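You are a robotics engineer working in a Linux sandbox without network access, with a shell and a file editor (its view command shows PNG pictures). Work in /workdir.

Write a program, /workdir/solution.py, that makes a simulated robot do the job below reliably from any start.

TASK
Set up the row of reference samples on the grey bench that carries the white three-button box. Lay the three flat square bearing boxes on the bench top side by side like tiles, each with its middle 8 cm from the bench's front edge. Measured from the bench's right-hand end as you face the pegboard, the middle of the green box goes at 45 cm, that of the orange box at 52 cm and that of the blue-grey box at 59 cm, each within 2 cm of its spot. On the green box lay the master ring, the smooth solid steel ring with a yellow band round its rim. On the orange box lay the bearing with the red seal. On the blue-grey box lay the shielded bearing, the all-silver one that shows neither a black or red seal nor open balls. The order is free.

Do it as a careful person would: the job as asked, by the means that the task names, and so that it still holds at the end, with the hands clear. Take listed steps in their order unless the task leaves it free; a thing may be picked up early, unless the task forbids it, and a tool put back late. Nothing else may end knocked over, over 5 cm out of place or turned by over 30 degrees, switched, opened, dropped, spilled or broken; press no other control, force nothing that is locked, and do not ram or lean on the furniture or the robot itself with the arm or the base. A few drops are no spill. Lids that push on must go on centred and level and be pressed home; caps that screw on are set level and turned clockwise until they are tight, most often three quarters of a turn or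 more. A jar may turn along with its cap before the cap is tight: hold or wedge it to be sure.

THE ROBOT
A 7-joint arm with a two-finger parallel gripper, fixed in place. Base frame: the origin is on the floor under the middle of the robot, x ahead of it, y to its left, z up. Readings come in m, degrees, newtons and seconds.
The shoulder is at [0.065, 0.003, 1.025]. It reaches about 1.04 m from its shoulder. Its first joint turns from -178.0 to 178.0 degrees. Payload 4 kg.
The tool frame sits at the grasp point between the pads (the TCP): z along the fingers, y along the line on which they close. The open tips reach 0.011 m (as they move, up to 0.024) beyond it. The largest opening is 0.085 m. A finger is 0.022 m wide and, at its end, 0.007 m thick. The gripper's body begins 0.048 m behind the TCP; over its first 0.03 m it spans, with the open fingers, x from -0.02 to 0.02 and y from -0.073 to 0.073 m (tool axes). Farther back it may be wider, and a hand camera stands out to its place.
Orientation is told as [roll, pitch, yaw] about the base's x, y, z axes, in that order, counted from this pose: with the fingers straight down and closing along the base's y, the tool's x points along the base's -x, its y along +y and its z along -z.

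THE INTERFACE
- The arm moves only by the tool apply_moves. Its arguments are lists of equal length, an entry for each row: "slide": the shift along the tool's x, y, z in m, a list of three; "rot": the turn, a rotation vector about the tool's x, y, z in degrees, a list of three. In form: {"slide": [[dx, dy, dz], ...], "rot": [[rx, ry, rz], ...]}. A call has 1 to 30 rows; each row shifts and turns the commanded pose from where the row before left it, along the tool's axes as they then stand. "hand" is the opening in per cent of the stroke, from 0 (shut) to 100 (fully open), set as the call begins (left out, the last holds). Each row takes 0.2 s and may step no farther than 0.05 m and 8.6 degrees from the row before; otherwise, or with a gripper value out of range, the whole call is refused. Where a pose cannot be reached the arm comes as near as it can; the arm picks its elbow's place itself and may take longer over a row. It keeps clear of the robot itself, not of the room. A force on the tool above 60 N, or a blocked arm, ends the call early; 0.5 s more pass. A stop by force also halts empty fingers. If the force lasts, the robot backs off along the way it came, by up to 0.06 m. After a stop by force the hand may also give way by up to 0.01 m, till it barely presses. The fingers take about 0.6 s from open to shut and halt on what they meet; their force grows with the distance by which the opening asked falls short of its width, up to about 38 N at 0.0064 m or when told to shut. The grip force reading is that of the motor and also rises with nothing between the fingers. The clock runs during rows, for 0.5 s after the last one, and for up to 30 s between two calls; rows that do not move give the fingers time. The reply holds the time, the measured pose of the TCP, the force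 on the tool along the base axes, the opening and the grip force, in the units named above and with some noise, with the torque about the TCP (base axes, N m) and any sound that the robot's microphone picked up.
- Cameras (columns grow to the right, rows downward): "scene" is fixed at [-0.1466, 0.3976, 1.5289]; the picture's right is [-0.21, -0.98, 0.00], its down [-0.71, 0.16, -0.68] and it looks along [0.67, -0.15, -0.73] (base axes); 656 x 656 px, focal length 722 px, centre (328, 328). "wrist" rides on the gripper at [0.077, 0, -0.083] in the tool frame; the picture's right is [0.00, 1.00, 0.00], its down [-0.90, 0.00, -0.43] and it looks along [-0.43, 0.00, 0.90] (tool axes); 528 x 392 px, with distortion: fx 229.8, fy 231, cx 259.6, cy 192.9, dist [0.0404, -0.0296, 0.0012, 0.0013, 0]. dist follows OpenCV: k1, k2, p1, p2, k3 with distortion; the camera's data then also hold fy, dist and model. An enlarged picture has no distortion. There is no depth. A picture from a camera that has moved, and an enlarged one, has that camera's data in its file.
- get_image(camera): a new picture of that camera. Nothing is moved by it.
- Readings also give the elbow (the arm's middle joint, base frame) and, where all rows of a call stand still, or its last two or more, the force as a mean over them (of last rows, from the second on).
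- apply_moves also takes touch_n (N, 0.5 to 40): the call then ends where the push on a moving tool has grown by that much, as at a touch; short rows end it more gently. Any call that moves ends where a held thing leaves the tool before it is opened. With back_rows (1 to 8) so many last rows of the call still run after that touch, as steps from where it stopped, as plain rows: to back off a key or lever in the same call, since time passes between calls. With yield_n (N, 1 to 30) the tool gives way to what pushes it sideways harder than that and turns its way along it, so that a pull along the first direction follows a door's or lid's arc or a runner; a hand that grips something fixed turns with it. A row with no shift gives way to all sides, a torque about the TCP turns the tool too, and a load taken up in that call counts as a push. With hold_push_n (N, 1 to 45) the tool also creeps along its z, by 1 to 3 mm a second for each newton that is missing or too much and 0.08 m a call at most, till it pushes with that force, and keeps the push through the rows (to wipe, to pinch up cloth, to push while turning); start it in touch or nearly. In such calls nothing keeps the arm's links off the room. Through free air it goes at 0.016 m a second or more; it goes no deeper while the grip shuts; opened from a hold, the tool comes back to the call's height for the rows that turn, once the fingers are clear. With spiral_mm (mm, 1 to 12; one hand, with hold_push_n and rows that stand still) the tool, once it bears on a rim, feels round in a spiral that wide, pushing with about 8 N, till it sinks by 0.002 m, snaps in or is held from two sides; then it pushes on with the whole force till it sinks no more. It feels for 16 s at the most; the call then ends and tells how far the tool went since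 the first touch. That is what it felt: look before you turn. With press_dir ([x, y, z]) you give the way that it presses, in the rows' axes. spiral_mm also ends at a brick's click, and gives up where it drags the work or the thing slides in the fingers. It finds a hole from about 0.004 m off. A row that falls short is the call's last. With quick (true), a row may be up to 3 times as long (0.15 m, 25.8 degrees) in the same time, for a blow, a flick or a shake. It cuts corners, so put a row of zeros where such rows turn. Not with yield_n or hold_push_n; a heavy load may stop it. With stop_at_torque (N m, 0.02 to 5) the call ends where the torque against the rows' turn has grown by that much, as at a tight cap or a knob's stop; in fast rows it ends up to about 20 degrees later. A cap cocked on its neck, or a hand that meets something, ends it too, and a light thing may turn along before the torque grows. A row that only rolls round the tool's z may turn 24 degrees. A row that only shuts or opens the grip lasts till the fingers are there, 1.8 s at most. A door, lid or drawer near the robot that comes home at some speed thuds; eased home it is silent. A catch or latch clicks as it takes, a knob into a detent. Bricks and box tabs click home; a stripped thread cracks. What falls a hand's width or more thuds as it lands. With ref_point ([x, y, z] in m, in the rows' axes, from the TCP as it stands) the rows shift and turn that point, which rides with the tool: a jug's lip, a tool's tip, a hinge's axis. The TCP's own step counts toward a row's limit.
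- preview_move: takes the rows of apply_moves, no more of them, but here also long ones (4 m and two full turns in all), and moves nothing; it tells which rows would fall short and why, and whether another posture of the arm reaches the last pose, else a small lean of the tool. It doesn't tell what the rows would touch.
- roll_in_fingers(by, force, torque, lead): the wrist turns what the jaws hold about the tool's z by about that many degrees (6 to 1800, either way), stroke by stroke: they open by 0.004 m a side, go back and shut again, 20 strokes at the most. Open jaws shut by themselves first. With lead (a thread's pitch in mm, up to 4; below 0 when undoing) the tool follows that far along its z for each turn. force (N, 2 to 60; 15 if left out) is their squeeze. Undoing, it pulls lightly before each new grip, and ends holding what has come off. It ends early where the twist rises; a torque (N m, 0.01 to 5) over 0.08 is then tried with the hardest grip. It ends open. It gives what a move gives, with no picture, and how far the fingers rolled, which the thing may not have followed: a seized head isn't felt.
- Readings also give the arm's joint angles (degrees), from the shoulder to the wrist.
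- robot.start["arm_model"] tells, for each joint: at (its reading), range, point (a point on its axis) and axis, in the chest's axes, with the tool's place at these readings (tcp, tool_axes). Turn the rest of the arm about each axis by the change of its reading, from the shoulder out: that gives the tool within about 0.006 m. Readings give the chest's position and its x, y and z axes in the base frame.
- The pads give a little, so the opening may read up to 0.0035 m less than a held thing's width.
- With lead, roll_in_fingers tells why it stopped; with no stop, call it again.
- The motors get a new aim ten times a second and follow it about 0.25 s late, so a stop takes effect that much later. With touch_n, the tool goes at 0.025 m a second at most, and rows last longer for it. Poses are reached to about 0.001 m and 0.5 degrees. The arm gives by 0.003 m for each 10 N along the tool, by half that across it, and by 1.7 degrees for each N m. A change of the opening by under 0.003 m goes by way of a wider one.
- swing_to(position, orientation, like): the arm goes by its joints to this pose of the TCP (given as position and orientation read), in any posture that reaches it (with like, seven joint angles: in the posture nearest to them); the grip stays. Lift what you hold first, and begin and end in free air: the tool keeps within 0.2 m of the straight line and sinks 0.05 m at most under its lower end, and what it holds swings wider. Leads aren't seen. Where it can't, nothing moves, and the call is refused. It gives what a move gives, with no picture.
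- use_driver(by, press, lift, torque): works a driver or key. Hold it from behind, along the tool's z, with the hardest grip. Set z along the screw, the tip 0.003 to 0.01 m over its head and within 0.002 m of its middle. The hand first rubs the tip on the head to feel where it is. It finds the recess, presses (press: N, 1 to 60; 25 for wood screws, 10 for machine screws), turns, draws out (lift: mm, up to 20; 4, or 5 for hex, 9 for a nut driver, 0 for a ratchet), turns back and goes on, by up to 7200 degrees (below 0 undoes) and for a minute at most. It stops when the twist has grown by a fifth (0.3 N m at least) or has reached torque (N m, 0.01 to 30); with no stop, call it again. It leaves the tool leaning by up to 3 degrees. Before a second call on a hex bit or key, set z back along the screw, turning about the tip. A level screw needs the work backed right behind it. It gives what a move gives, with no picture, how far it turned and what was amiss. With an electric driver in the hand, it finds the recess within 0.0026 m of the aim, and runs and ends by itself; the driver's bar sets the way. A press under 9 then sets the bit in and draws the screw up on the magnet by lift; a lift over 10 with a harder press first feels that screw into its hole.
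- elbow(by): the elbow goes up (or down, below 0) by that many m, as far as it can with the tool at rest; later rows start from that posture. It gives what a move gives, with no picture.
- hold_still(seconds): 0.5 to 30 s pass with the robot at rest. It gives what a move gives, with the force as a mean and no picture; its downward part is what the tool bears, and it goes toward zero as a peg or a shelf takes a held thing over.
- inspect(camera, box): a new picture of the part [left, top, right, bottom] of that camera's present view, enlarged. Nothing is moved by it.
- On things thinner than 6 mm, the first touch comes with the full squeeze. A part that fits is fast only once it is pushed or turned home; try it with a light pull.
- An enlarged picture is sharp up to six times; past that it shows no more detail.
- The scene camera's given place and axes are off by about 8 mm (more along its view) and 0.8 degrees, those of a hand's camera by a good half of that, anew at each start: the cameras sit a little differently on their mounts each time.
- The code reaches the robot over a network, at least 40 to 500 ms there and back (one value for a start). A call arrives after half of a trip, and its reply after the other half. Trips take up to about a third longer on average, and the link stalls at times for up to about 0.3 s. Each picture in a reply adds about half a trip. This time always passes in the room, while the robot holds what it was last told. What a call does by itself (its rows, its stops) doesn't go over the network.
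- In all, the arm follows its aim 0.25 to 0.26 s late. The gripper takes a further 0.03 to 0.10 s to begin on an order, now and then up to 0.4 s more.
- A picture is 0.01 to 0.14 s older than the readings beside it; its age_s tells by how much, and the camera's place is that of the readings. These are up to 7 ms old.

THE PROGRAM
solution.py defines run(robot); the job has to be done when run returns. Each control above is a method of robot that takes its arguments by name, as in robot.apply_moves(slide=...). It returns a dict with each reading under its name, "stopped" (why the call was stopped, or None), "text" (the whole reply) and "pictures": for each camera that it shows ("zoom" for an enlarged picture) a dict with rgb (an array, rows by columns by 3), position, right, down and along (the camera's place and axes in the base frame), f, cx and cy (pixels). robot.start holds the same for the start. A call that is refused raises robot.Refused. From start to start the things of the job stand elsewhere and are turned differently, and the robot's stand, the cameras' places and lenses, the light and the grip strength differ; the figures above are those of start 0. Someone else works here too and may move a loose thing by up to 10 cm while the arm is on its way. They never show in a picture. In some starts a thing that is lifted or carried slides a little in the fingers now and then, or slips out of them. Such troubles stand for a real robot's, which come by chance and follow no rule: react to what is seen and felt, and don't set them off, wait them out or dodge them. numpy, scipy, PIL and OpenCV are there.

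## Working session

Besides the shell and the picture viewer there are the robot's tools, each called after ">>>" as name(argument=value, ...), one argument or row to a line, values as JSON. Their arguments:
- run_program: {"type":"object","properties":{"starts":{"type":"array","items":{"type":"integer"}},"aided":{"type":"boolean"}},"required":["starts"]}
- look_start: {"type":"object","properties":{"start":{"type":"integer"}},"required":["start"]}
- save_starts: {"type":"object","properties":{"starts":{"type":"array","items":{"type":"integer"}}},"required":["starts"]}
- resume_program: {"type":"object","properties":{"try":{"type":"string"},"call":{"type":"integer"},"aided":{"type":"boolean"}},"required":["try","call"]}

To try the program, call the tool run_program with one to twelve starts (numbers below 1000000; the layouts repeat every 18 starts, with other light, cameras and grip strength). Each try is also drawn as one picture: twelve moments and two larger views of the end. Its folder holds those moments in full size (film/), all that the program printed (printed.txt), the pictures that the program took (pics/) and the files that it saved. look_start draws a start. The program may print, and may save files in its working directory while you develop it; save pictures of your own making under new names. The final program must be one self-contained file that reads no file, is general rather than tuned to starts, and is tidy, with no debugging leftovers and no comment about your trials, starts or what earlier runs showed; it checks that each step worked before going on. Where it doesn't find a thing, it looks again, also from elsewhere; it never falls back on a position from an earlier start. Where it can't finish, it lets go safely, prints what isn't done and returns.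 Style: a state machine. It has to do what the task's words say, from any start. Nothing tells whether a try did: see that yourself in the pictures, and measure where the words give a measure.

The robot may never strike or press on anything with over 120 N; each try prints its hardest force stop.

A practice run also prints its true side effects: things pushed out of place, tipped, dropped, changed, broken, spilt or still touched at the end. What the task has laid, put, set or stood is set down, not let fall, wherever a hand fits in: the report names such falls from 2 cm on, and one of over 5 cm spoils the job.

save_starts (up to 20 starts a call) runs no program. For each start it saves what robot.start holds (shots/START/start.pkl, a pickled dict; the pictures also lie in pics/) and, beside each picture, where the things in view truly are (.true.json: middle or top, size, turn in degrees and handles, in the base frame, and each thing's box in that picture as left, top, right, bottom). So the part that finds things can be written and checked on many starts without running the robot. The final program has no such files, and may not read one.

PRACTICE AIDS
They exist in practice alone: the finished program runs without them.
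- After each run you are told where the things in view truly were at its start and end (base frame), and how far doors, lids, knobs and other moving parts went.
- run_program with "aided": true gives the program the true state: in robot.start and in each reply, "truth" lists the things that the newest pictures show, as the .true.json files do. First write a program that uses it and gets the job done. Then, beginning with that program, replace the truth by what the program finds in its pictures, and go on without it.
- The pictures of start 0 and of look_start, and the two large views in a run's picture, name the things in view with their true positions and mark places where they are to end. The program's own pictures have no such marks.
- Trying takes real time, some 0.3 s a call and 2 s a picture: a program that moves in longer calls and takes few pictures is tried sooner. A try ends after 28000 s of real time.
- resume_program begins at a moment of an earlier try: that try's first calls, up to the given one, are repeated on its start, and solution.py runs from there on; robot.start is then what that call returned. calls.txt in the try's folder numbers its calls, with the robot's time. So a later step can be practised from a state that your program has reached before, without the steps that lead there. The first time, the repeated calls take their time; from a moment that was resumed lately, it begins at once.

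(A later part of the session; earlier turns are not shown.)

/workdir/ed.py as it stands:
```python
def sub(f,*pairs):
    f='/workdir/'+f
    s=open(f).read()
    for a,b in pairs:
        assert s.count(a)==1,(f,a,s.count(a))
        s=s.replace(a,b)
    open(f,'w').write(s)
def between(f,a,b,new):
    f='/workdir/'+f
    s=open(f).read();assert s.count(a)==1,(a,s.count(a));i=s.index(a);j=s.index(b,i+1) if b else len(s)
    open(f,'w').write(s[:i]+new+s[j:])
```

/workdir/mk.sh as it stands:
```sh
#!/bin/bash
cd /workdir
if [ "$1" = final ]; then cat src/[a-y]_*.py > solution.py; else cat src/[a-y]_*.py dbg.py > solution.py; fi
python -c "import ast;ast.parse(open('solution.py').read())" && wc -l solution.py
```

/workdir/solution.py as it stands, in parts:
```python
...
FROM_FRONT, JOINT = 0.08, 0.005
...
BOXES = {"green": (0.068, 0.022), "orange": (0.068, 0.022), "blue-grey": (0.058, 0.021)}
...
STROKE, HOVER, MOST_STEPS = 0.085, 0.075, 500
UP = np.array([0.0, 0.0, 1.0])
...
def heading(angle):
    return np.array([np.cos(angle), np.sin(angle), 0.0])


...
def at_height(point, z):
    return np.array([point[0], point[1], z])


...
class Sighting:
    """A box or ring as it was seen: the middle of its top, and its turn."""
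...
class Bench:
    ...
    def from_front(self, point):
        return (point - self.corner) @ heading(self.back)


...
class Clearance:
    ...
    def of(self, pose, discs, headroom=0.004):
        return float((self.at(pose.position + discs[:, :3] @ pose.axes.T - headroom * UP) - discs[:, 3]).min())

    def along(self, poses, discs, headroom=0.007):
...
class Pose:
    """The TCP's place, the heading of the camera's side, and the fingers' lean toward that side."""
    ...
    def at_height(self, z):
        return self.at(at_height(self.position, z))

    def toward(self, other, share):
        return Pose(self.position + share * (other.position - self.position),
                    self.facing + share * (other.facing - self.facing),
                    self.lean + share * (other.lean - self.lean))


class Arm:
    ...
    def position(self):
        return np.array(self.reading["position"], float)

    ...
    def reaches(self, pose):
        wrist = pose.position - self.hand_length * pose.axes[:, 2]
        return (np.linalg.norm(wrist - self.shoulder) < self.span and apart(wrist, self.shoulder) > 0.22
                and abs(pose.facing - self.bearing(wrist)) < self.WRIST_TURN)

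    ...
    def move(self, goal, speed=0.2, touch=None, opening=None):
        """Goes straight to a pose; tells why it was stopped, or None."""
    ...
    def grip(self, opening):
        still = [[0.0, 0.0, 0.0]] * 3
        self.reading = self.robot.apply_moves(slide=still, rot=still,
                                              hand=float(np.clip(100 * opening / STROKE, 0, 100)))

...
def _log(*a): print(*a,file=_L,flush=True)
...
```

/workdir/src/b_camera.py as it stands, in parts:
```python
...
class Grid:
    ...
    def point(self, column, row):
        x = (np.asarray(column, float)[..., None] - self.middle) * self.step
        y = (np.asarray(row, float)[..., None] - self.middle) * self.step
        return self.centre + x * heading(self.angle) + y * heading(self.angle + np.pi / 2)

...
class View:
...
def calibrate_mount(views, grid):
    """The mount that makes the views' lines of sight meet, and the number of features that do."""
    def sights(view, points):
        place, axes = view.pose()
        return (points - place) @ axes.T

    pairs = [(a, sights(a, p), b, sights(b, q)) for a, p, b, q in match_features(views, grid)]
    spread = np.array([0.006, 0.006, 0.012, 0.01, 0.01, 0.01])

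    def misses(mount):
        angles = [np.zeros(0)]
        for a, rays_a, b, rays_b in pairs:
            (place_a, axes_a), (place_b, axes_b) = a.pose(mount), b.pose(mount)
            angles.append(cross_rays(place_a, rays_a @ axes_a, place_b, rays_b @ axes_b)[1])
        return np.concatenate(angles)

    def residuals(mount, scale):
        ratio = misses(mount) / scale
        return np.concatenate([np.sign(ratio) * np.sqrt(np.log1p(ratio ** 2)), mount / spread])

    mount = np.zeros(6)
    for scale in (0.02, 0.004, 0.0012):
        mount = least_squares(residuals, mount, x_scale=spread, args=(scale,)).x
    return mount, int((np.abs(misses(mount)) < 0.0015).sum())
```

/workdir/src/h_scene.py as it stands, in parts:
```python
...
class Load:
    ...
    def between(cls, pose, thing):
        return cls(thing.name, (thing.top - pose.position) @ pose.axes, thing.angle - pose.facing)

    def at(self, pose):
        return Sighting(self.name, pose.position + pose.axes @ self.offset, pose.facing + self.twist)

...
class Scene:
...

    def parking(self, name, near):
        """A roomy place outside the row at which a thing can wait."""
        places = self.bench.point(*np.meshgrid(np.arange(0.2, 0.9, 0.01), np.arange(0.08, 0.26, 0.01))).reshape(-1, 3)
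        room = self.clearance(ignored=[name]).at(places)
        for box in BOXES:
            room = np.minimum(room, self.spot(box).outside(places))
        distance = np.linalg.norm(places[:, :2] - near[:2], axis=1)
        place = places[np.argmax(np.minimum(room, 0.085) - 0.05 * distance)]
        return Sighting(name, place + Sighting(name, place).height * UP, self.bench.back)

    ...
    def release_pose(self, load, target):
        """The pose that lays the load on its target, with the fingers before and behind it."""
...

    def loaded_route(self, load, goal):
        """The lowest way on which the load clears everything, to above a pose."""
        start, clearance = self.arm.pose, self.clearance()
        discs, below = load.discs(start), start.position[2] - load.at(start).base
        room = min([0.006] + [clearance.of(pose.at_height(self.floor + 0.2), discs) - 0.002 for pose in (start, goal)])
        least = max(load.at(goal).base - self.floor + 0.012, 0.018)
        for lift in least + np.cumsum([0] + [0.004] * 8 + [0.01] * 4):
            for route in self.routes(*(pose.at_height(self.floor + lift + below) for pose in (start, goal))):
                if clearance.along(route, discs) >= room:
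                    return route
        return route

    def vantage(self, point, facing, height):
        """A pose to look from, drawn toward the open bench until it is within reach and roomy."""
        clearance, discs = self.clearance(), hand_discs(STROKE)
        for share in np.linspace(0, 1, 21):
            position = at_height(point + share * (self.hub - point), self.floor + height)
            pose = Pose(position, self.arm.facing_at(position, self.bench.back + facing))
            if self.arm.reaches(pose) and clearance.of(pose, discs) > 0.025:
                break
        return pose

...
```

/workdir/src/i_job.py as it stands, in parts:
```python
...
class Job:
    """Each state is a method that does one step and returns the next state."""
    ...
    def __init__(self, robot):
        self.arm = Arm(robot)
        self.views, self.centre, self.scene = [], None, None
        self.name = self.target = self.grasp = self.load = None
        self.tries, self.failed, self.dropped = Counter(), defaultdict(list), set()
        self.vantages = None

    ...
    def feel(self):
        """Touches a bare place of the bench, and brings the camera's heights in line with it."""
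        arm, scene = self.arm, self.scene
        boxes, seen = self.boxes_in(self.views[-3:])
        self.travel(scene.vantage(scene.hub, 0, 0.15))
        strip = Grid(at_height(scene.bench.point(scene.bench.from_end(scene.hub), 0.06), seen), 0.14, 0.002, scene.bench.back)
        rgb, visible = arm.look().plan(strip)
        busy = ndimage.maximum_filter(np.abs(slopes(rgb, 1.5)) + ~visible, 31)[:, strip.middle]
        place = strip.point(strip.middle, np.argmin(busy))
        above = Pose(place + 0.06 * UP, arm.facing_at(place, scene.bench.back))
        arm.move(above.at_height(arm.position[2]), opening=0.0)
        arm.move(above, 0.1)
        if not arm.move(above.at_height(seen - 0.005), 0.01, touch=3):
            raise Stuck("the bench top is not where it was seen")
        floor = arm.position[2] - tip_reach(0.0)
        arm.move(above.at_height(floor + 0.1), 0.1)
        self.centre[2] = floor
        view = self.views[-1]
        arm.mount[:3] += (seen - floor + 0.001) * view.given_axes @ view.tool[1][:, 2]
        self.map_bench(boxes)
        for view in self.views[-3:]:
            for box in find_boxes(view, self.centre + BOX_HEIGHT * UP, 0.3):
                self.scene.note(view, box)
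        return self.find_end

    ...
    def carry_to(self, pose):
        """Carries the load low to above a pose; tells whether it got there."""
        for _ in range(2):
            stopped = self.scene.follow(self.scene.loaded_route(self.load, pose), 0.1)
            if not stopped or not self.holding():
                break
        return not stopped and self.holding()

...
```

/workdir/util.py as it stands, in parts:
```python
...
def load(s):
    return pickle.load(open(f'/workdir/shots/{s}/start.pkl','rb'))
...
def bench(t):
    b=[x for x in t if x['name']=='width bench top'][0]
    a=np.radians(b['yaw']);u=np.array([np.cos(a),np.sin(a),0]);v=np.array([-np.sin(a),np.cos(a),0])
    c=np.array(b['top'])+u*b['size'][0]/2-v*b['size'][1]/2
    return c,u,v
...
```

```bash
cd /workdir && python - <<'E'
from ed import *
sub('src/b_camera.py',
('''    spread = np.array([0.006, 0.006, 0.012, 0.01, 0.01, 0.01])
''','''    spread = np.array([0.006, 0.006, 0.012, 0.01, 0.01, 0.01])
    upward = views[0].given_axes @ UP
'''),
('''        ratio = misses(mount) / scale
        return np.concatenate([np.sign(ratio) * np.sqrt(np.log1p(ratio ** 2)), mount / spread])
''','''        ratio = misses(mount) / scale
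        return np.concatenate([np.sign(ratio) * np.sqrt(np.log1p(ratio ** 2)), mount / spread,
                               [mount[:3] @ upward / 0.0002]])
'''),
('''    """The mount that makes the views' lines of sight meet, and the number of features that do."""
''','''    """The mount that makes the views' lines of sight meet, and the number of features that do.

    Views with the fingers straight down tell nothing of the camera's height, so that is kept.
    """
'''))
sub('src/i_job.py',
('above = Pose(place + 0.06 * UP,','above = Pose(place + 0.07 * UP,'),
('arm.move(above.at_height(seen - 0.005), 0.01, touch=3)','arm.move(above.at_height(seen - 0.016), 0.01, touch=3)'))
s=open('src/i_job.py').read().replace('self.dropped','self.given_up');open('src/i_job.py','w').write(s)
between('src/h_scene.py','    def loaded_route(','    def vantage(','''    def detours(self, start, goal, load, clearance):
        """Ways between two poses by one more point; first those that take the load over bare bench."""
        ends = [at_height(load.at(pose).top, self.floor) for pose in (start, goal)]
        turns = np.vstack([np.mean(ends, axis=0), self.places(0.02, 0.36)])
        lengths = np.array([np.linalg.norm(turns - end, axis=1) for end in ends])
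        shares = np.linspace(0, 1, 25)[:, None, None]
        radius = 0.53 * load.at(start).width
        covered = np.array([(clearance.at(end + shares * (turns - end)) < radius).mean(axis=0) for end in ends])
        routes = []
        for index in np.argsort((lengths * (covered + 0.15)).sum(axis=0))[:6]:
            pose = start.toward(goal, lengths[0, index] / (lengths[:, index].sum() + 1e-6))
            pose = pose.at(at_height(pose.position + turns[index] - load.at(pose).top, start.position[2]))
            if self.arm.reaches(pose):
                routes.append([start, pose, goal] if index else [start, goal])
        return routes

    def loaded_route(self, load, goal):
        """A way to above a pose, over as little as may be and no higher than the load needs."""
        start, clearance = self.arm.pose, self.clearance()
        discs, below = load.discs(start), start.position[2] - load.at(start).base
        room = min([0.006] + [clearance.of(pose.at_height(self.floor + 0.2), discs) - 0.002 for pose in (start, goal)])
        least = max(load.at(goal).base - self.floor + 0.012, 0.018)
        routes = self.detours(start, goal, load, clearance) + self.routes(start, goal)
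        for lifts in (np.arange(least, 0.047, 0.004), *np.arange(max(least, 0.05), 0.11, 0.01)[:, None]):
            for route, lift in itertools.product(routes, lifts):
                route = [pose.at_height(self.floor + lift + below) for pose in route]
                if clearance.along(route, discs) >= room:
                    return route
        return route

''')
sub('src/h_scene.py',
('''        places = self.bench.point(*np.meshgrid(np.arange(0.2, 0.9, 0.01), np.arange(0.08, 0.26, 0.01))).reshape(-1, 3)
''','''        places = self.places(0.01, 0.26)
'''),
('''    def parking(self, name, near):''','''    def places(self, step, depth):
        """Points all over the bench top, from the row back to a depth."""
        return self.bench.point(*np.meshgrid(np.arange(0.2, 0.9, step), np.arange(FROM_FRONT, depth, step))).reshape(-1, 3)

    def parking(self, name, near):'''))
E
cat > hooks.py <<'E'


# ---- practice-only: let things go where they land on an edge
_HOOK=dict(%s)
_carry=Job.carry
def _hcarry(s):
    h=_HOOK.pop(s.name,None)
    if h is None: return _carry(s)
    sc=s.scene;b=sc.bench
    kind,dist,ang=h
    if kind=='ring':
        c=[t for t in sc.things.values() if t.name not in BOXES and t.base<sc.floor+.005]
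        base=min(c,key=lambda t:b.from_front(t.top))
    else: base=sc.things[kind]
    th=s.load.at(s.arm.pose)
    p=base.top+dist*heading(b.back+np.radians(ang))
    tg=Sighting(s.name,at_height(p,base.top[2]+th.height),b.back)
    pose=sc.release_pose(s.load,tg)
    _log('HOOK',s.name,h,base.name)
    if not s.carry_to(pose): return s.recover
    s.arm.grip(STROKE); s.arm.move(s.arm.pose.at_height(s.arm.position[2]+.03),.1); s.arm.grip(0)
    return s.recover
Job.carry=_hcarry
E
cat > mkh.sh <<'E'
#!/bin/bash
cd /workdir; ./mk.sh; python - "$1" <<'P'
import sys
open('solution.py','a').write(open('hooks.py').read().replace('%s',sys.argv[1]))
P
E
chmod +x mkh.sh; ./mk.sh
```

```text
1505 solution.py
```

>>> run_program(
  starts=[7,8,9,11,13,14,15,16],
  aided=true,
)

```text
start 7: the program ran to its end; ended at 336 s after 169 calls; force stops 0; side effects: none; picture: runs/007_start7/film.png
truly, at the start (base frame, m): bearing box middle [0.217, 0.547, 0.811], turned -45.0 degrees; width bench top top [0.447, 0.599, 0.8], turned -45.0 degrees; bearing box middle [0.337, 0.441, 0.811], turned -45.0 degrees; bearing box middle [0.45, 0.327, 0.81], turned -45.0 degrees; width master ring middle [0.344, 0.575, 0.808], turned 72.0 degrees; red sealed bearing middle [0.514, 0.248, 0.808], turned -175.0 degrees; shielded bearing middle [0.549, 0.433, 0.808], turned -19.0 degrees; black sealed bearing middle [0.404, 0.515, 0.808], turned 9.0 degrees; inner ring middle [0.404, 0.515, 0.808], turned to -0.0 degrees (shut 0.0, open 360.0); probe holder middle [0.351, 0.66, 0.82], turned -20.0 degrees; open bearing middle [0.465, 0.455, 0.808], turned -171.0 degrees; inner ring middle [0.465, 0.455, 0.808], turned to -0.0 degrees (shut 0.0, open 360.0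); sensor bracket middle [0.433, 0.614, 0.821], turned 55.0 degrees; locating mandrel middle [0.486, 0.554, 0.817], turned -45.0 degrees; toe clamp middle [0.415, 0.702, 0.818], turned 35.0 degrees; m-six by twenty-two cap screw middle [0.481, 0.658, 0.805], turned -45.0 degrees
truly, at the end (base frame, m): bearing box middle [0.438, 0.173, 0.811], turned -45.0 degrees; width bench top top [0.447, 0.599, 0.8], turned -45.0 degrees; bearing box middle [0.386, 0.225, 0.811], turned -45.0 degrees; bearing box middle [0.337, 0.274, 0.81], turned -45.0 degrees; width master ring middle [0.436, 0.172, 0.83], turned 117.0 degrees; red sealed bearing middle [0.387, 0.224, 0.83], turned -175.0 degrees; shielded bearing middle [0.337, 0.275, 0.829], turned -19.0 degrees; inner ring middle [0.387, 0.224, 0.83], turned to -0.0 degrees (shut 0.0, open 360.0); inner ring middle [0.337, 0.275, 0.829], turned to 0.0 degrees (shut 0.0, open 360.0); m-six by twenty-two cap screw middle [0.552, 0.347, 0.805], turned -25.0 degrees; open bearing middle [0.465, 0.455, 0.808], turned -171.0 degrees; inner ring middle [0.465, 0.455, 0.808], turned to -0.0 degrees (shut 0.0, open 360.0); width gauge start button middle [0.67, 0.267, 0.858], slid to -0.0 (shut 0.0, open 0.004); black sealed bearing middle [0.404, 0.515, 0.808], turned 9.0 degrees; inner ring middle [0.404, 0.515, 0.808], turned to -0.0 degrees (shut 0.0, open 360.0); m-six by twenty-two cap screw middle [0.63, 0.407, 0.805], turned 35.0 degrees
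truly, parts that move: inner ring turns from 0 (shut) to 360 (open) degrees: -0 at the start, -0 to -0 on the way, -0 at the end; inner ring turns from 0 (shut) to 360 (open) degrees: -0 at the start, -0 to -0 on the way, -0 at the end; inner ring turns from 0 (shut) to 360 (open) degrees: -0 at the start, -0 to -0 on the way, 0 at the end; inner ring turns from 0 (shut) to 360 (open) degrees: -0 at the start, -0 to -0 on the way, 0 at the end; width gauge start button slides from 0 (shut) to 4 (open) mm: -0 at the start, -0 to -0 on the way, -0 at the end; inner ring turns from 0 (shut) to 360 (open) degrees: -0 at the start, -0 to -0 on the way, -0 at the end; width gauge zero button slides from 0 (shut) to 4 (open) mm: -0 at the start, -0 to -0 on the way, -0 at the end; inner ring turns from 0 (shut) to 360 (open) degrees: 0 at the start, 0 to 0 on the way, 0 at the end
The row of samples is set up.
sea:ma sea:ma app:gr app:or app:bl rec:bl app:bl app:ma app:re app:sh che

start 8: the program ran to its end; ended at 286 s after 166 calls; force stops 0; side effects: none; picture: runs/007_start8/film.png
truly, at the start (base frame, m): bearing box middle [0.242, 0.451, 0.811], turned -45.0 degrees; width bench top top [0.412, 0.564, 0.8], turned -45.0 degrees; bearing box middle [0.362, 0.345, 0.811], turned -45.0 degrees; bearing box middle [0.475, 0.232, 0.81], turned -45.0 degrees; width master ring middle [0.369, 0.48, 0.808], turned 72.0 degrees; red sealed bearing middle [0.525, 0.136, 0.808], turned 98.0 degrees; shielded bearing middle [0.574, 0.338, 0.808], turned -19.0 degrees; black sealed bearing middle [0.429, 0.419, 0.808], turned 9.0 degrees; inner ring middle [0.429, 0.419, 0.808], turned to -0.0 degrees (shut 0.0, open 360.0); probe holder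 middle [0.376, 0.564, 0.82], turned -20.0 degrees; sensor bracket middle [0.457, 0.518, 0.821], turned 55.0 degrees; open bearing middle [0.489, 0.359, 0.808], turned -171.0 degrees; inner ring middle [0.489, 0.359, 0.808], turned to -0.0 degrees (shut 0.0, open 360.0); toe clamp middle [0.44, 0.607, 0.818], turned 35.0 degrees; locating mandrel middle [0.51, 0.458, 0.817], turned -45.0 degrees; m-six by twenty-two cap screw middle [0.505, 0.562, 0.805], turned -45.0 degrees
truly, at the end (base frame, m): bearing box middle [0.401, 0.139, 0.811], turned -45.0 degrees; width bench top top [0.412, 0.564, 0.8], turned -45.0 degrees; bearing box middle [0.35, 0.189, 0.811], turned -45.0 degrees; bearing box middle [0.301, 0.238, 0.81], turned -135.0 degrees; width master ring middle [0.4, 0.139, 0.83], turned 117.0 degrees; red sealed bearing middle [0.35, 0.189, 0.83], turned 98.0 degrees; shielded bearing middle [0.3, 0.238, 0.829], turned -19.0 degrees; inner ring middle [0.35, 0.189, 0.83], turned to 0.2 degrees (shut 0.0, open 360.0); inner ring middle [0.3, 0.238, 0.829], turned to -0.0 degrees (shut 0.0, open 360.0); open bearing middle [0.489, 0.359, 0.808], turned -171.0 degrees; inner ring middle [0.489, 0.359, 0.808], turned to -0.0 degrees (shut 0.0, open 360.0); m-six by twenty-two cap screw middle [0.577, 0.252, 0.805], turned -25.0 degrees; black sealed bearing middle [0.429, 0.419, 0.808], turned 9.0 degrees; inner ring middle [0.429, 0.419, 0.808], turned to -0.0 degrees (shut 0.0, open 360.0); width gauge start button middle [0.635, 0.232, 0.858], slid to -0.0 (shut 0.0, open 0.004); locating mandrel middle [0.51, 0.458, 0.817], turned -45.0 degrees
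truly, parts that move: inner ring turns from 0 (shut) to 360 (open) degrees: -0 at the start, -0 to -0 on the way, -0 at the end; inner ring turns from 0 (shut) to 360 (open) degrees: -0 at the start, -0 to -0 on the way, -0 at the end; inner ring turns from 0 (shut) to 360 (open) degrees: -0 at the start, -0 to -0 on the way, -0 at the end; width gauge start button slides from 0 (shut) to 4 (open) mm: -0 at the start, -0 to -0 on the way, -0 at the end; inner ring turns from 0 (shut) to 360 (open) degrees: -0 at the start, -0 to -0 on the way, -0 at the end; width gauge zero button slides from 0 (shut) to 4 (open) mm: -0 at the start, -0 to -0 on the way, -0 at the end; width bench upper right drawer slides from 0 (shut) to 300 (open) mm: 0 at the start, 0 to 0 on the way, 0 at the end; width gauge stop button slides from 0 (shut) to 4 (open) mm: -0 at the start, -0 to -0 on the way, -0 at the end
The row of samples is set up.
sea:ma sea:ma app:gr app:or app:bl app:bl app:ma app:re app:sh che

start 9: the program ran to its end; ended at 351 s after 161 calls; force stops 0; side effects: none; picture: runs/007_start9/film.png
truly, at the start (base frame, m): bearing box middle [0.216, 0.547, 0.811], turned -45.0 degrees; width bench top top [0.447, 0.599, 0.8], turned -45.0 degrees; bearing box middle [0.337, 0.441, 0.811], turned -45.0 degrees; bearing box middle [0.45, 0.328, 0.81], turned -45.0 degrees; width master ring middle [0.344, 0.576, 0.808], turned 72.0 degrees; red sealed bearing middle [0.557, 0.198, 0.808], turned 18.0 degrees; shielded bearing middle [0.549, 0.434, 0.808], turned -19.0 degrees; m-six by twenty-two cap screw middle [0.551, 0.348, 0.805], turned -25.0 degrees; open bearing middle [0.464, 0.455, 0.808], turned -171.0 degrees; inner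 ring middle [0.464, 0.455, 0.808], turned to -0.0 degrees (shut 0.0, open 360.0); inner ring middle [0.549, 0.434, 0.808], turned to -0.0 degrees (shut 0.0, open 360.0); inner ring middle [0.557, 0.198, 0.808], turned to -0.0 degrees (shut 0.0, open 360.0); width gauge start button middle [0.67, 0.267, 0.858], slid to -0.0 (shut 0.0, open 0.004); m-six by twenty-two cap screw middle [0.629, 0.408, 0.805], turned 35.0 degrees; black sealed bearing middle [0.404, 0.515, 0.808], turned 9.0 degrees; inner ring middle [0.404, 0.515, 0.808], turned to -0.0 degrees (shut 0.0, open 360.0)
truly, at the end (base frame, m): bearing box middle [0.437, 0.175, 0.811], turned -45.0 degrees; width bench top top [0.447, 0.599, 0.8], turned -45.0 degrees; bearing box middle [0.387, 0.226, 0.811], turned -45.0 degrees; bearing box middle [0.335, 0.276, 0.81], turned -45.0 degrees; width master ring middle [0.436, 0.174, 0.83], turned 117.0 degrees; red sealed bearing middle [0.386, 0.226, 0.83], turned -11.0 degrees; shielded bearing middle [0.335, 0.276, 0.829], turned -18.0 degrees; inner ring middle [0.386, 0.226, 0.83], turned to 0.0 degrees (shut 0.0, open 360.0); inner ring middle [0.335, 0.276, 0.829], turned to -0.0 degrees (shut 0.0, open 360.0); m-six by twenty-two cap screw middle [0.551, 0.348, 0.805], turned -25.0 degrees; open bearing middle [0.464, 0.455, 0.808], turned -171.0 degrees; inner ring middle [0.464, 0.455, 0.808], turned to -0.0 degrees (shut 0.0, open 360.0); width gauge start button middle [0.67, 0.267, 0.858], slid to -0.0 (shut 0.0, open 0.004); black sealed bearing middle [0.404, 0.515, 0.808], turned 9.0 degrees; inner ring middle [0.404, 0.515, 0.808], turned to -0.0 degrees (shut 0.0, open 360.0); m-six by twenty-two cap screw middle [0.629, 0.408, 0.805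], turned 35.0 degrees
truly, parts that move: inner ring turns from 0 (shut) to 360 (open) degrees: -0 at the start, -0 to -0 on the way, -0 at the end; inner ring turns from 0 (shut) to 360 (open) degrees: -0 at the start, -0 to -0 on the way, -0 at the end; inner ring turns from 0 (shut) to 360 (open) degrees: -0 at the start, -0 to -0 on the way, -0 at the end; width gauge start button slides from 0 (shut) to 4 (open) mm: -0 at the start, -0 to -0 on the way, -0 at the end; inner ring turns from 0 (shut) to 360 (open) degrees: -0 at the start, -0 to -0 on the way, -0 at the end; width gauge zero button slides from 0 (shut) to 4 (open) mm: -0 at the start, -0 to -0 on the way, -0 at the end; width bench upper right drawer key turns from 0 (shut) to 90 (open) degrees: -0 at the start, -0 to -0 on the way, -0 at the end; inner ring turns from 0 (shut) to 360 (open) degrees: -0 at the start, -0 to -0 on the way, -0 at the end
The row of samples is set up.
sea:ma sea:ma app:gr app:or app:bl app:ma app:re app:sh che

start 11: the program ran to its end; ended at 272 s after 159 calls; force stops 0; side effects: none; picture: runs/007_start11/film.png
truly, at the start (base frame, m): bearing box middle [0.185, 0.508, 0.811], turned -45.0 degrees; width bench top top [0.412, 0.564, 0.8], turned -45.0 degrees; bearing box middle [0.305, 0.402, 0.811], turned -45.0 degrees; bearing box middle [0.418, 0.289, 0.81], turned -45.0 degrees; width master ring middle [0.298, 0.537, 0.808], turned -124.0 degrees; red sealed bearing middle [0.506, 0.171, 0.808], turned -99.0 degrees; shielded bearing middle [0.517, 0.395, 0.808], turned -19.0 degrees; inner ring middle [0.372, 0.477, 0.808], turned to -0.0 degrees (shut 0.0, open 360.0); black sealed bearing middle [0.372, 0.477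, 0.808], turned 9.0 degrees; inner ring middle [0.432, 0.416, 0.808], turned to -0.0 degrees (shut 0.0, open 360.0); open bearing middle [0.432, 0.416, 0.808], turned -171.0 degrees; probe holder middle [0.319, 0.622, 0.82], turned -20.0 degrees; sensor bracket middle [0.4, 0.576, 0.821], turned 55.0 degrees; locating mandrel middle [0.453, 0.515, 0.817], turned -45.0 degrees; inner ring middle [0.517, 0.395, 0.808], turned to -0.0 degrees (shut 0.0, open 360.0); toe clamp middle [0.383, 0.664, 0.818], turned 35.0 degrees
truly, at the end (base frame, m): bearing box middle [0.402, 0.14, 0.811], turned -44.0 degrees; width bench top top [0.412, 0.564, 0.8], turned -45.0 degrees; bearing box middle [0.351, 0.191, 0.811], turned -45.0 degrees; bearing box middle [0.302, 0.239, 0.81], turned -45.0 degrees; width master ring middle [0.402, 0.138, 0.83], turned -79.0 degrees; red sealed bearing middle [0.351, 0.19, 0.83], turned -100.0 degrees; shielded bearing middle [0.303, 0.238, 0.829], turned -19.0 degrees; inner ring middle [0.351, 0.19, 0.83], turned to 0.0 degrees (shut 0.0, open 360.0); inner ring middle [0.303, 0.238, 0.829], turned to -0.0 degrees (shut 0.0, open 360.0); m-six by twenty-two cap screw middle [0.52, 0.309, 0.805], turned -25.0 degrees; inner ring middle [0.432, 0.416, 0.808], turned to -0.0 degrees (shut 0.0, open 360.0); open bearing middle [0.432, 0.416, 0.808], turned -171.0 degrees; width gauge start button middle [0.635, 0.232, 0.858], slid to -0.0 (shut 0.0, open 0.004); inner ring middle [0.372, 0.477, 0.808], turned to -0.0 degrees (shut 0.0, open 360.0); black sealed bearing middle [0.372, 0.477, 0.808], turned 9.0 degrees; m-six by twenty-two cap screw middle [0.597, 0.369, 0.805], turned 35.0 degrees
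truly, parts that move: inner ring turns from 0 (shut) to 360 (open) degrees: -0 at the start, -0 to -0 on the way, -0 at the end; inner ring turns from 0 (shut) to 360 (open) degrees: -0 at the start, -0 to -0 on the way, -0 at the end; inner ring turns from 0 (shut) to 360 (open) degrees: -0 at the start, -0 to -0 on the way, 0 at the end; inner ring turns from 0 (shut) to 360 (open) degrees: -0 at the start, -0 to -0 on the way, -0 at the end; width gauge start button slides from 0 (shut) to 4 (open) mm: -0 at the start, -0 to -0 on the way, -0 at the end; width gauge zero button slides from 0 (shut) to 4 (open) mm: -0 at the start, -0 to -0 on the way, -0 at the end; inner ring turns from 0 (shut) to 360 (open) degrees: -0 at the start, -0 to -0 on the way, -0 at the end; inner ring turns from 0 (shut) to 360 (open) degrees: 0 at the start, 0 to 0 on the way, 0 at the end
The row of samples is set up.
sea:ma sea:ma app:gr app:or app:bl app:ma app:re app:sh che

start 13: the program ran to its end; ended at 267 s after 160 calls; force stops 0; side effects: none; picture: runs/007_start13/film.png
truly, at the start (base frame, m): bearing box middle [0.264, 0.5, 0.811], turned -45.0 degrees; width bench top top [0.447, 0.599, 0.8], turned -45.0 degrees; bearing box middle [0.384, 0.394, 0.811], turned -45.0 degrees; bearing box middle [0.497, 0.281, 0.81], turned -45.0 degrees; width master ring middle [0.391, 0.528, 0.808], turned 72.0 degrees; red sealed bearing middle [0.543, 0.208, 0.808], turned -8.0 degrees; shielded bearing middle [0.596, 0.387, 0.808], turned -19.0 degrees; inner ring middle [0.451, 0.468, 0.808], turned to -0.0 degrees (shut 0.0, open 360.0); black sealed bearing middle [0.451, 0.468, 0.808], turned 9.0 degrees; probe holder middle [0.398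, 0.613, 0.82], turned -20.0 degrees; sensor bracket middle [0.479, 0.567, 0.821], turned 55.0 degrees; inner ring middle [0.511, 0.408, 0.808], turned to -0.0 degrees (shut 0.0, open 360.0); open bearing middle [0.511, 0.408, 0.808], turned -171.0 degrees
truly, at the end (base frame, m): bearing box middle [0.439, 0.176, 0.811], turned -45.0 degrees; width bench top top [0.447, 0.599, 0.8], turned -45.0 degrees; bearing box middle [0.387, 0.227, 0.811], turned -45.0 degrees; bearing box middle [0.337, 0.276, 0.81], turned -45.0 degrees; width master ring middle [0.437, 0.176, 0.83], turned 116.0 degrees; red sealed bearing middle [0.386, 0.226, 0.83], turned -39.0 degrees; shielded bearing middle [0.337, 0.276, 0.829], turned -18.0 degrees; inner ring middle [0.386, 0.226, 0.83], turned to 0.0 degrees (shut 0.0, open 360.0); inner ring middle [0.337, 0.276, 0.829], turned to -0.0 degrees (shut 0.0, open 360.0); inner ring middle [0.511, 0.408, 0.808], turned to -0.0 degrees (shut 0.0, open 360.0); open bearing middle [0.511, 0.408, 0.808], turned -171.0 degrees; m-six by twenty-two cap screw middle [0.599, 0.301, 0.805], turned -25.0 degrees; inner ring middle [0.451, 0.468, 0.808], turned to -0.0 degrees (shut 0.0, open 360.0); black sealed bearing middle [0.451, 0.468, 0.808], turned 9.0 degrees; width gauge start button middle [0.67, 0.268, 0.858], slid to -0.0 (shut 0.0, open 0.004); locating mandrel middle [0.532, 0.507, 0.817], turned -45.0 degrees
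truly, parts that move: inner ring turns from 0 (shut) to 360 (open) degrees: -0 at the start, -0 to -0 on the way, -0 at the end; inner ring turns from 0 (shut) to 360 (open) degrees: -0 at the start, -0 to -0 on the way, -0 at the end; inner ring turns from 0 (shut) to 360 (open) degrees: -0 at the start, -0 to -0 on the way, -0 at the end; inner ring turns from 0 (shut) to 360 (open) degrees: -0 at the start, -0 to -0 on the way, 0 at the end; inner ring turns from 0 (shut) to 360 (open) degrees: -0 at the start, -0 to -0 on the way, -0 at the end; width gauge start button slides from 0 (shut) to 4 (open) mm: -0 at the start, -0 to -0 on the way, -0 at the end; width gauge zero button slides from 0 (shut) to 4 (open) mm: -0 at the start, -0 to -0 on the way, -0 at the end; inner ring turns from 0 (shut) to 360 (open) degrees: 0 at the start, 0 to 0 on the way, 0 at the end
The row of samples is set up.
sea:ma sea:ma app:gr app:or app:bl app:ma app:re app:sh che

start 14: the program ran to its end; ended at 310 s after 169 calls; force stops 0; side effects: none; picture: runs/007_start14/film.png
truly, at the start (base frame, m): bearing box middle [0.305, 0.53, 0.811], turned -45.0 degrees; width bench top top [0.482, 0.635, 0.8], turned -45.0 degrees; bearing box middle [0.425, 0.424, 0.811], turned -45.0 degrees; bearing box middle [0.538, 0.311, 0.81], turned -45.0 degrees; width master ring middle [0.432, 0.558, 0.808], turned 72.0 degrees; red sealed bearing middle [0.65, 0.174, 0.808], turned 45.0 degrees; shielded bearing middle [0.637, 0.417, 0.808], turned -19.0 degrees; black sealed bearing middle [0.492, 0.498, 0.808], turned 9.0 degrees; inner ring middle [0.492, 0.498, 0.808], turned to -0.0 degrees (shut 0.0, open 360.0); probe holder middle [0.439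, 0.643, 0.82], turned -20.0 degrees
truly, at the end (base frame, m): bearing box middle [0.474, 0.208, 0.811], turned -45.0 degrees; width bench top top [0.482, 0.635, 0.8], turned -45.0 degrees; bearing box middle [0.422, 0.26, 0.811], turned -45.0 degrees; bearing box middle [0.373, 0.311, 0.81], turned -45.0 degrees; width master ring middle [0.474, 0.208, 0.83], turned 135.0 degrees; red sealed bearing middle [0.422, 0.259, 0.83], turned 63.0 degrees; shielded bearing middle [0.374, 0.308, 0.829], turned -34.0 degrees; inner ring middle [0.422, 0.259, 0.83], turned to -0.9 degrees (shut 0.0, open 360.0); inner ring middle [0.374, 0.308, 0.829], turned to 0.0 degrees (shut 0.0, open 360.0); open bearing middle [0.552, 0.438, 0.808], turned -171.0 degrees; inner ring middle [0.552, 0.438, 0.808], turned to -0.0 degrees (shut 0.0, open 360.0); m-six by twenty-two cap screw middle [0.64, 0.331, 0.805], turned -25.0 degrees; black sealed bearing middle [0.492, 0.498, 0.808], turned 9.0 degrees; inner ring middle [0.492, 0.498, 0.808], turned to -0.0 degrees (shut 0.0, open 360.0); width gauge start button middle [0.706, 0.303, 0.858], slid to -0.0 (shut 0.0, open 0.004); locating mandrel middle [0.573, 0.537, 0.817], turned -45.0 degrees
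truly, parts that move: inner ring turns from 0 (shut) to 360 (open) degrees: -0 at the start, -0 to -0 on the way, -0 at the end; inner ring turns from 0 (shut) to 360 (open) degrees: -0 at the start, -0 to -0 on the way, -0 at the end; inner ring turns from 0 (shut) to 360 (open) degrees: -0 at the start, -0 to -0 on the way, -0 at the end; inner ring turns from 0 (shut) to 360 (open) degrees: -0 at the start, -0 to -0 on the way, 0 at the end; width gauge start button slides from 0 (shut) to 4 (open) mm: -0 at the start, -0 to -0 on the way, -0 at the end; inner ring turns from 0 (shut) to 360 (open) degrees: -0 at the start, -0 to -0 on the way, -0 at the end; width gauge zero button slides from 0 (shut) to 4 (open) mm: -0 at the start, -0 to -0 on the way, -0 at the end; width bench upper right drawer key turns from 0 (shut) to 90 (open) degrees: -0 at the start, -0 to -0 on the way, -0 at the end
The row of samples is set up.
sea:ma sea:ma app:gr app:or app:bl app:bl app:ma app:re app:sh che

start 15: the program ran to its end; ended at 335 s after 169 calls; force stops 0; side effects: none; picture: runs/007_start15/film.png
truly, at the start (base frame, m): bearing box middle [0.301, 0.533, 0.811], turned -45.0 degrees; width bench top top [0.482, 0.635, 0.8], turned -45.0 degrees; bearing box middle [0.421, 0.427, 0.811], turned -45.0 degrees; bearing box middle [0.534, 0.314, 0.81], turned -45.0 degrees; width master ring middle [0.428, 0.562, 0.808], turned 72.0 degrees; red sealed bearing middle [0.64, 0.154, 0.808], turned -142.0 degrees; shielded bearing middle [0.633, 0.42, 0.808], turned -19.0 degrees; black sealed bearing middle [0.488, 0.502, 0.808], turned 9.0 degrees; inner ring middle [0.488, 0.502, 0.808], turned to -0.0 degrees (shut 0.0, open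 360.0); probe holder middle [0.435, 0.646, 0.82], turned -20.0 degrees; open bearing middle [0.549, 0.441, 0.808], turned -171.0 degrees; inner ring middle [0.549, 0.441, 0.808], turned to -0.0 degrees (shut 0.0, open 360.0); sensor bracket middle [0.517, 0.601, 0.821], turned 55.0 degrees
truly, at the end (base frame, m): bearing box middle [0.473, 0.209, 0.811], turned -45.0 degrees; width bench top top [0.482, 0.635, 0.8], turned -45.0 degrees; bearing box middle [0.422, 0.26, 0.811], turned -45.0 degrees; bearing box middle [0.372, 0.308, 0.81], turned -45.0 degrees; width master ring middle [0.472, 0.208, 0.83], turned 117.0 degrees; red sealed bearing middle [0.421, 0.26, 0.83], turned -142.0 degrees; shielded bearing middle [0.373, 0.308, 0.829], turned -94.0 degrees; inner ring middle [0.421, 0.26, 0.83], turned to -0.0 degrees (shut 0.0, open 360.0); inner ring middle [0.373, 0.308, 0.829], turned to -0.0 degrees (shut 0.0, open 360.0); open bearing middle [0.549, 0.441, 0.808], turned -171.0 degrees; inner ring middle [0.549, 0.441, 0.808], turned to -0.0 degrees (shut 0.0, open 360.0); m-six by twenty-two cap screw middle [0.636, 0.334, 0.805], turned -25.0 degrees; black sealed bearing middle [0.488, 0.502, 0.808], turned 9.0 degrees; inner ring middle [0.488, 0.502, 0.808], turned to -0.0 degrees (shut 0.0, open 360.0); width gauge start button middle [0.706, 0.303, 0.858], slid to -0.0 (shut 0.0, open 0.004); locating mandrel middle [0.57, 0.54, 0.817], turned -45.0 degrees
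truly, parts that move: inner ring turns from 0 (shut) to 360 (open) degrees: -0 at the start, -0 to -0 on the way, -0 at the end; inner ring turns from 0 (shut) to 360 (open) degrees: -0 at the start, -0 to -0 on the way, -0 at the end; inner ring turns from 0 (shut) to 360 (open) degrees: -0 at the start, -0 to -0 on the way, -0 at the end; inner ring turns from 0 (shut) to 360 (open) degrees: -0 at the start, -0 to -0 on the way, -0 at the end; width gauge start button slides from 0 (shut) to 4 (open) mm: -0 at the start, -0 to -0 on the way, -0 at the end; inner ring turns from 0 (shut) to 360 (open) degrees: -0 at the start, -0 to -0 on the way, 0 at the end; width gauge zero button slides from 0 (shut) to 4 (open) mm: -0 at the start, -0 to -0 on the way, -0 at the end; inner ring turns from 0 (shut) to 360 (open) degrees: -0 at the start, -0 to -0 on the way, -0 at the end
The row of samples is set up.
sea:ma sea:ma sea:re app:gr app:or app:bl app:ma app:re app:sh che

start 16: the program ran to its end; ended at 266 s after 158 calls; force stops 0; side effects: none; picture: runs/007_start16/film.png
truly, at the start (base frame, m): bearing box middle [0.243, 0.45, 0.811], turned -45.0 degrees; width bench top top [0.412, 0.564, 0.8], turned -45.0 degrees; bearing box middle [0.363, 0.344, 0.811], turned -45.0 degrees; bearing box middle [0.476, 0.231, 0.81], turned -45.0 degrees; width master ring middle [0.346, 0.477, 0.808], turned 138.0 degrees; red sealed bearing middle [0.575, 0.09, 0.808], turned -45.0 degrees; shielded bearing middle [0.575, 0.337, 0.808], turned -19.0 degrees; inner ring middle [0.575, 0.09, 0.808], turned to -0.0 degrees (shut 0.0, open 360.0); width gauge start button middle [0.635, 0.232, 0.858], slid to -0.0 (shut 0.0, open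 0.004); width bench upper right drawer key middle [0.525, -0.099, 0.713], turned to -0.0 degrees (shut 0.0, open 90.0); m-six by twenty-two cap screw middle [0.578, 0.251, 0.805], turned -25.0 degrees
truly, at the end (base frame, m): bearing box middle [0.401, 0.139, 0.811], turned -45.0 degrees; width bench top top [0.412, 0.564, 0.8], turned -45.0 degrees; bearing box middle [0.35, 0.191, 0.811], turned -45.0 degrees; bearing box middle [0.301, 0.241, 0.81], turned -45.0 degrees; width master ring middle [0.401, 0.138, 0.83], turned 153.0 degrees; red sealed bearing middle [0.351, 0.191, 0.83], turned -45.0 degrees; shielded bearing middle [0.301, 0.241, 0.829], turned -34.0 degrees; inner ring middle [0.351, 0.191, 0.83], turned to 0.0 degrees (shut 0.0, open 360.0); inner ring middle [0.301, 0.241, 0.829], turned to 0.0 degrees (shut 0.0, open 360.0); open bearing middle [0.49, 0.359, 0.808], turned -171.0 degrees; inner ring middle [0.49, 0.359, 0.808], turned to -0.0 degrees (shut 0.0, open 360.0); m-six by twenty-two cap screw middle [0.578, 0.251, 0.805], turned -25.0 degrees; black sealed bearing middle [0.43, 0.419, 0.808], turned 9.0 degrees; inner ring middle [0.43, 0.419, 0.808], turned to -0.0 degrees (shut 0.0, open 360.0); width gauge start button middle [0.635, 0.232, 0.858], slid to -0.0 (shut 0.0, open 0.004); locating mandrel middle [0.511, 0.457, 0.817], turned -45.0 degrees
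truly, parts that move: inner ring turns from 0 (shut) to 360 (open) degrees: -0 at the start, -0 to -0 on the way, 0 at the end; width gauge start button slides from 0 (shut) to 4 (open) mm: -0 at the start, -0 to -0 on the way, -0 at the end; width bench upper right drawer key turns from 0 (shut) to 90 (open) degrees: -0 at the start, -0 to -0 on the way, -0 at the end; inner ring turns from 0 (shut) to 360 (open) degrees: -0 at the start, -0 to -0 on the way, -0 at the end; inner ring turns from 0 (shut) to 360 (open) degrees: -0 at the start, -0 to -0 on the way, -0 at the end; inner ring turns from 0 (shut) to 360 (open) degrees: -0 at the start, -0 to -0 on the way, 0 at the end; width gauge zero button slides from 0 (shut) to 4 (open) mm: -0 at the start, -0 to -0 on the way, -0 at the end; inner ring turns from 0 (shut) to 360 (open) degrees: -0 at the start, -0 to -0 on the way, -0 at the end
The row of samples is set up.
sea:ma sea:ma app:gr app:or app:bl app:ma app:re app:sh che
```

```bash
cd /workdir && grep -h "route n" runs/007_*/log.txt | sort | uniq -c; grep -h "mount\|  bench" runs/007_start{7,8,9}/log.txt; ./mkh.sh "master=('green',0.042,0),red=('orange',0.055,10),shielded=('ring',0.04,180)"
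```

```text
      9   route n=2 lift=30
      1   route n=2 lift=33
      9   route n=2 lift=34
      1   route n=2 lift=50
     16   route n=3 lift=30
     12   route n=3 lift=33
     23   route n=3 lift=34
      2   route n=3 lift=50
  mount [-1.0, 2.5, 1.2] [-0.1, -0.1, 0.0]
  bench [194.1, 301.3, 796.9] 44.96066554867162 [-1.0, 2.5, 1.2]
  mount [-1.0, 1.6, 0.8] [-0.0, -0.1, 0.0]
  bench [200.9, 295.8, 800.0] 44.903452270108495 [-1.0, 2.7, -1.5]
  mount [2.9, -0.2, -0.1] [-0.1, -0.2, 0.2]
  bench [226.1, 198.5, 794.4] 44.99484803698607 [2.9, -0.2, -0.1]
  mount [3.4, 0.3, 0.2] [-0.1, -0.1, 0.1]
  bench [229.1, 196.7, 800.1] 44.89185007275892 [3.4, 2.3, -4.1]
  mount [-4.0, 3.1, 1.5] [-0.1, 0.5, -0.1]
  bench [185.0, 313.6, 802.2] 44.79048665615324 [-4.0, 3.1, 1.5]
  mount [-4.9, 2.4, 1.1] [0.1, 0.3, 0.1]
  bench [196.6, 302.5, 800.1] 44.9310038099211 [-4.9, 1.3, 3.6]
1505 solution.py
```

>>> run_program(
  starts=[0,13],
  aided=true,
)

```text
start 0: the program ran to its end; ended at 601 s after 355 calls; force stops 0; side effects: none; picture: runs/008_start0/film.png
truly, at the start (base frame, m): bearing box middle [0.269, 0.495, 0.811], turned -45.0 degrees; width bench top top [0.447, 0.599, 0.8], turned -45.0 degrees; bearing box middle [0.389, 0.389, 0.811], turned -45.0 degrees; bearing box middle [0.502, 0.276, 0.81], turned -45.0 degrees; width master ring middle [0.396, 0.523, 0.808], turned 72.0 degrees; red sealed bearing middle [0.583, 0.156, 0.808], turned -17.0 degrees; shielded bearing middle [0.601, 0.382, 0.808], turned -19.0 degrees; inner ring middle [0.583, 0.156, 0.808], turned to -0.0 degrees (shut 0.0, open 360.0); width bench upper right drawer key middle [0.56, -0.063, 0.713], turned to -0.0 degrees (shut 0.0, open 90.0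); width gauge start button middle [0.67, 0.268, 0.858], slid to -0.0 (shut 0.0, open 0.004); m-six by twenty-two cap screw middle [0.604, 0.296, 0.805], turned -25.0 degrees; width bench upper right drawer middle [0.642, 0.027, 0.652], slid to 0.0 (shut 0.0, open 0.3)
truly, at the end (base frame, m): bearing box middle [0.438, 0.174, 0.811], turned -45.0 degrees; width bench top top [0.447, 0.599, 0.8], turned -45.0 degrees; bearing box middle [0.403, 0.243, 0.811], turned -46.0 degrees; bearing box middle [0.337, 0.276, 0.81], turned -45.0 degrees; width master ring middle [0.486, 0.218, 0.819], turned 120.0 degrees; red sealed bearing middle [0.443, 0.294, 0.808], turned 26.0 degrees; shielded bearing middle [0.338, 0.275, 0.829], turned -36.0 degrees; inner ring middle [0.338, 0.275, 0.829], turned to -0.0 degrees (shut 0.0, open 360.0); inner ring middle [0.443, 0.294, 0.808], turned to 0.1 degrees (shut 0.0, open 360.0); inner ring middle [0.516, 0.403, 0.808], turned to -0.0 degrees (shut 0.0, open 360.0); open bearing middle [0.516, 0.403, 0.808], turned -171.0 degrees; m-six by twenty-two cap screw middle [0.604, 0.296, 0.805], turned -25.0 degrees; inner ring middle [0.456, 0.463, 0.808], turned to -0.0 degrees (shut 0.0, open 360.0); black sealed bearing middle [0.456, 0.463, 0.808], turned 9.0 degrees; width gauge start button middle [0.67, 0.268, 0.858], slid to -0.0 (shut 0.0, open 0.004); locating mandrel middle [0.537, 0.502, 0.817], turned -45.0 degrees
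truly, parts that move: inner ring turns from 0 (shut) to 360 (open) degrees: -0 at the start, -0 to -0 on the way, -0 at the end; width bench upper right drawer key turns from 0 (shut) to 90 (open) degrees: -0 at the start, -0 to -0 on the way, -0 at the end; width gauge start button slides from 0 (shut) to 4 (open) mm: -0 at the start, -0 to -0 on the way, -0 at the end; width bench upper right drawer slides from 0 (shut) to 300 (open) mm: 0 at the start, 0 to 0 on the way, 0 at the end; inner ring turns from 0 (shut) to 360 (open) degrees: -0 at the start, -0 to -0 on the way, -0 at the end; inner ring turns from 0 (shut) to 360 (open) degrees: -0 at the start, -0 to -0 on the way, -0 at the end; inner ring turns from 0 (shut) to 360 (open) degrees: -0 at the start, -0 to -0 on the way, -0 at the end; inner ring turns from 0 (shut) to 360 (open) degrees: -0 at the start, -0 to -0 on the way, 0 at the end
Not in place: the orange box, the master sample, the red sample
sea:ma sea:ma app:gr app:or app:bl app:ma rec:ma sea:ma app:ma sea:gr sea:gr sea:ma sea:ma sea:ma sea:ma sea:ma sea:ma sea:gr sea:gr sea:gr sea:gr sea:gr sea:gr sea:gr sea:gr sea:ma sea:ma sea:ma sea:ma app:re rec:re app:re sea:re app:re app:or app:or app:or app:or app:or app:or app:or app:or app:or app:or app:sh rec:sh app:sh che

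start 13: the program ran to its end; ended at 557 s after 331 calls; force stops 0; side effects: none; picture: runs/008_start13/film.png
truly, at the start (base frame, m): bearing box middle [0.264, 0.5, 0.811], turned -45.0 degrees; width bench top top [0.447, 0.599, 0.8], turned -45.0 degrees; bearing box middle [0.384, 0.394, 0.811], turned -45.0 degrees; bearing box middle [0.497, 0.281, 0.81], turned -45.0 degrees; width master ring middle [0.391, 0.528, 0.808], turned 72.0 degrees; red sealed bearing middle [0.543, 0.208, 0.808], turned -8.0 degrees; shielded bearing middle [0.596, 0.387, 0.808], turned -19.0 degrees; inner ring middle [0.451, 0.468, 0.808], turned to -0.0 degrees (shut 0.0, open 360.0); black sealed bearing middle [0.451, 0.468, 0.808], turned 9.0 degrees; probe holder middle [0.398, 0.613, 0.82], turned -20.0 degrees; sensor bracket middle [0.479, 0.567, 0.821], turned 55.0 degrees; open bearing middle [0.511, 0.408, 0.808], turned -171.0 degrees; inner ring middle [0.511, 0.408, 0.808], turned to -0.0 degrees (shut 0.0, open 360.0)
truly, at the end (base frame, m): bearing box middle [0.445, 0.183, 0.811], turned -45.0 degrees; width bench top top [0.447, 0.599, 0.8], turned -45.0 degrees; bearing box middle [0.386, 0.225, 0.811], turned -45.0 degrees; bearing box middle [0.337, 0.274, 0.81], turned -45.0 degrees; width master ring middle [0.489, 0.232, 0.808], turned 120.0 degrees; red sealed bearing middle [0.418, 0.273, 0.82], turned -45.0 degrees; shielded bearing middle [0.338, 0.273, 0.829], turned 19.0 degrees; inner ring middle [0.338, 0.273, 0.829], turned to 3.8 degrees (shut 0.0, open 360.0); inner ring middle [0.418, 0.273, 0.82], turned to 0.8 degrees (shut 0.0, open 360.0); open bearing middle [0.511, 0.408, 0.808], turned -171.0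 degrees; inner ring middle [0.511, 0.408, 0.808], turned to -0.0 degrees (shut 0.0, open 360.0); m-six by twenty-two cap screw middle [0.599, 0.301, 0.805], turned -25.0 degrees; inner ring middle [0.451, 0.468, 0.808], turned to -0.0 degrees (shut 0.0, open 360.0); black sealed bearing middle [0.451, 0.468, 0.808], turned 9.0 degrees; width gauge start button middle [0.67, 0.268, 0.858], slid to -0.0 (shut 0.0, open 0.004); locating mandrel middle [0.532, 0.507, 0.817], turned -45.0 degrees
truly, parts that move: inner ring turns from 0 (shut) to 360 (open) degrees: -0 at the start, -0 to -0 on the way, -0 at the end; inner ring turns from 0 (shut) to 360 (open) degrees: -0 at the start, -0 to -0 on the way, -0 at the end; inner ring turns from 0 (shut) to 360 (open) degrees: -0 at the start, -0 to -0 on the way, -0 at the end; inner ring turns from 0 (shut) to 360 (open) degrees: -0 at the start, -0 to -0 on the way, -0 at the end; inner ring turns from 0 (shut) to 360 (open) degrees: -0 at the start, -0 to -0 on the way, -0 at the end; width gauge start button slides from 0 (shut) to 4 (open) mm: -0 at the start, -0 to -0 on the way, -0 at the end; width gauge zero button slides from 0 (shut) to 4 (open) mm: -0 at the start, -0 to -0 on the way, -0 at the end; inner ring turns from 0 (shut) to 360 (open) degrees: -0 at the start, -0 to -0 on the way, -0 at the end
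Not in place: the green box, the master sample, the red sample
sea:ma sea:ma app:gr app:or app:bl app:ma rec:ma sea:ma app:sh rec:sh sea:or app:sh app:ma app:gr app:gr app:gr app:gr app:gr app:gr app:gr app:gr app:gr app:gr app:re rec:re sea:re app:re sea:re app:re sea:re app:re sea:re app:re sea:re app:re sea:re app:re sea:re app:re sea:re app:re sea:re app:re sea:re app:re app:sh che
```

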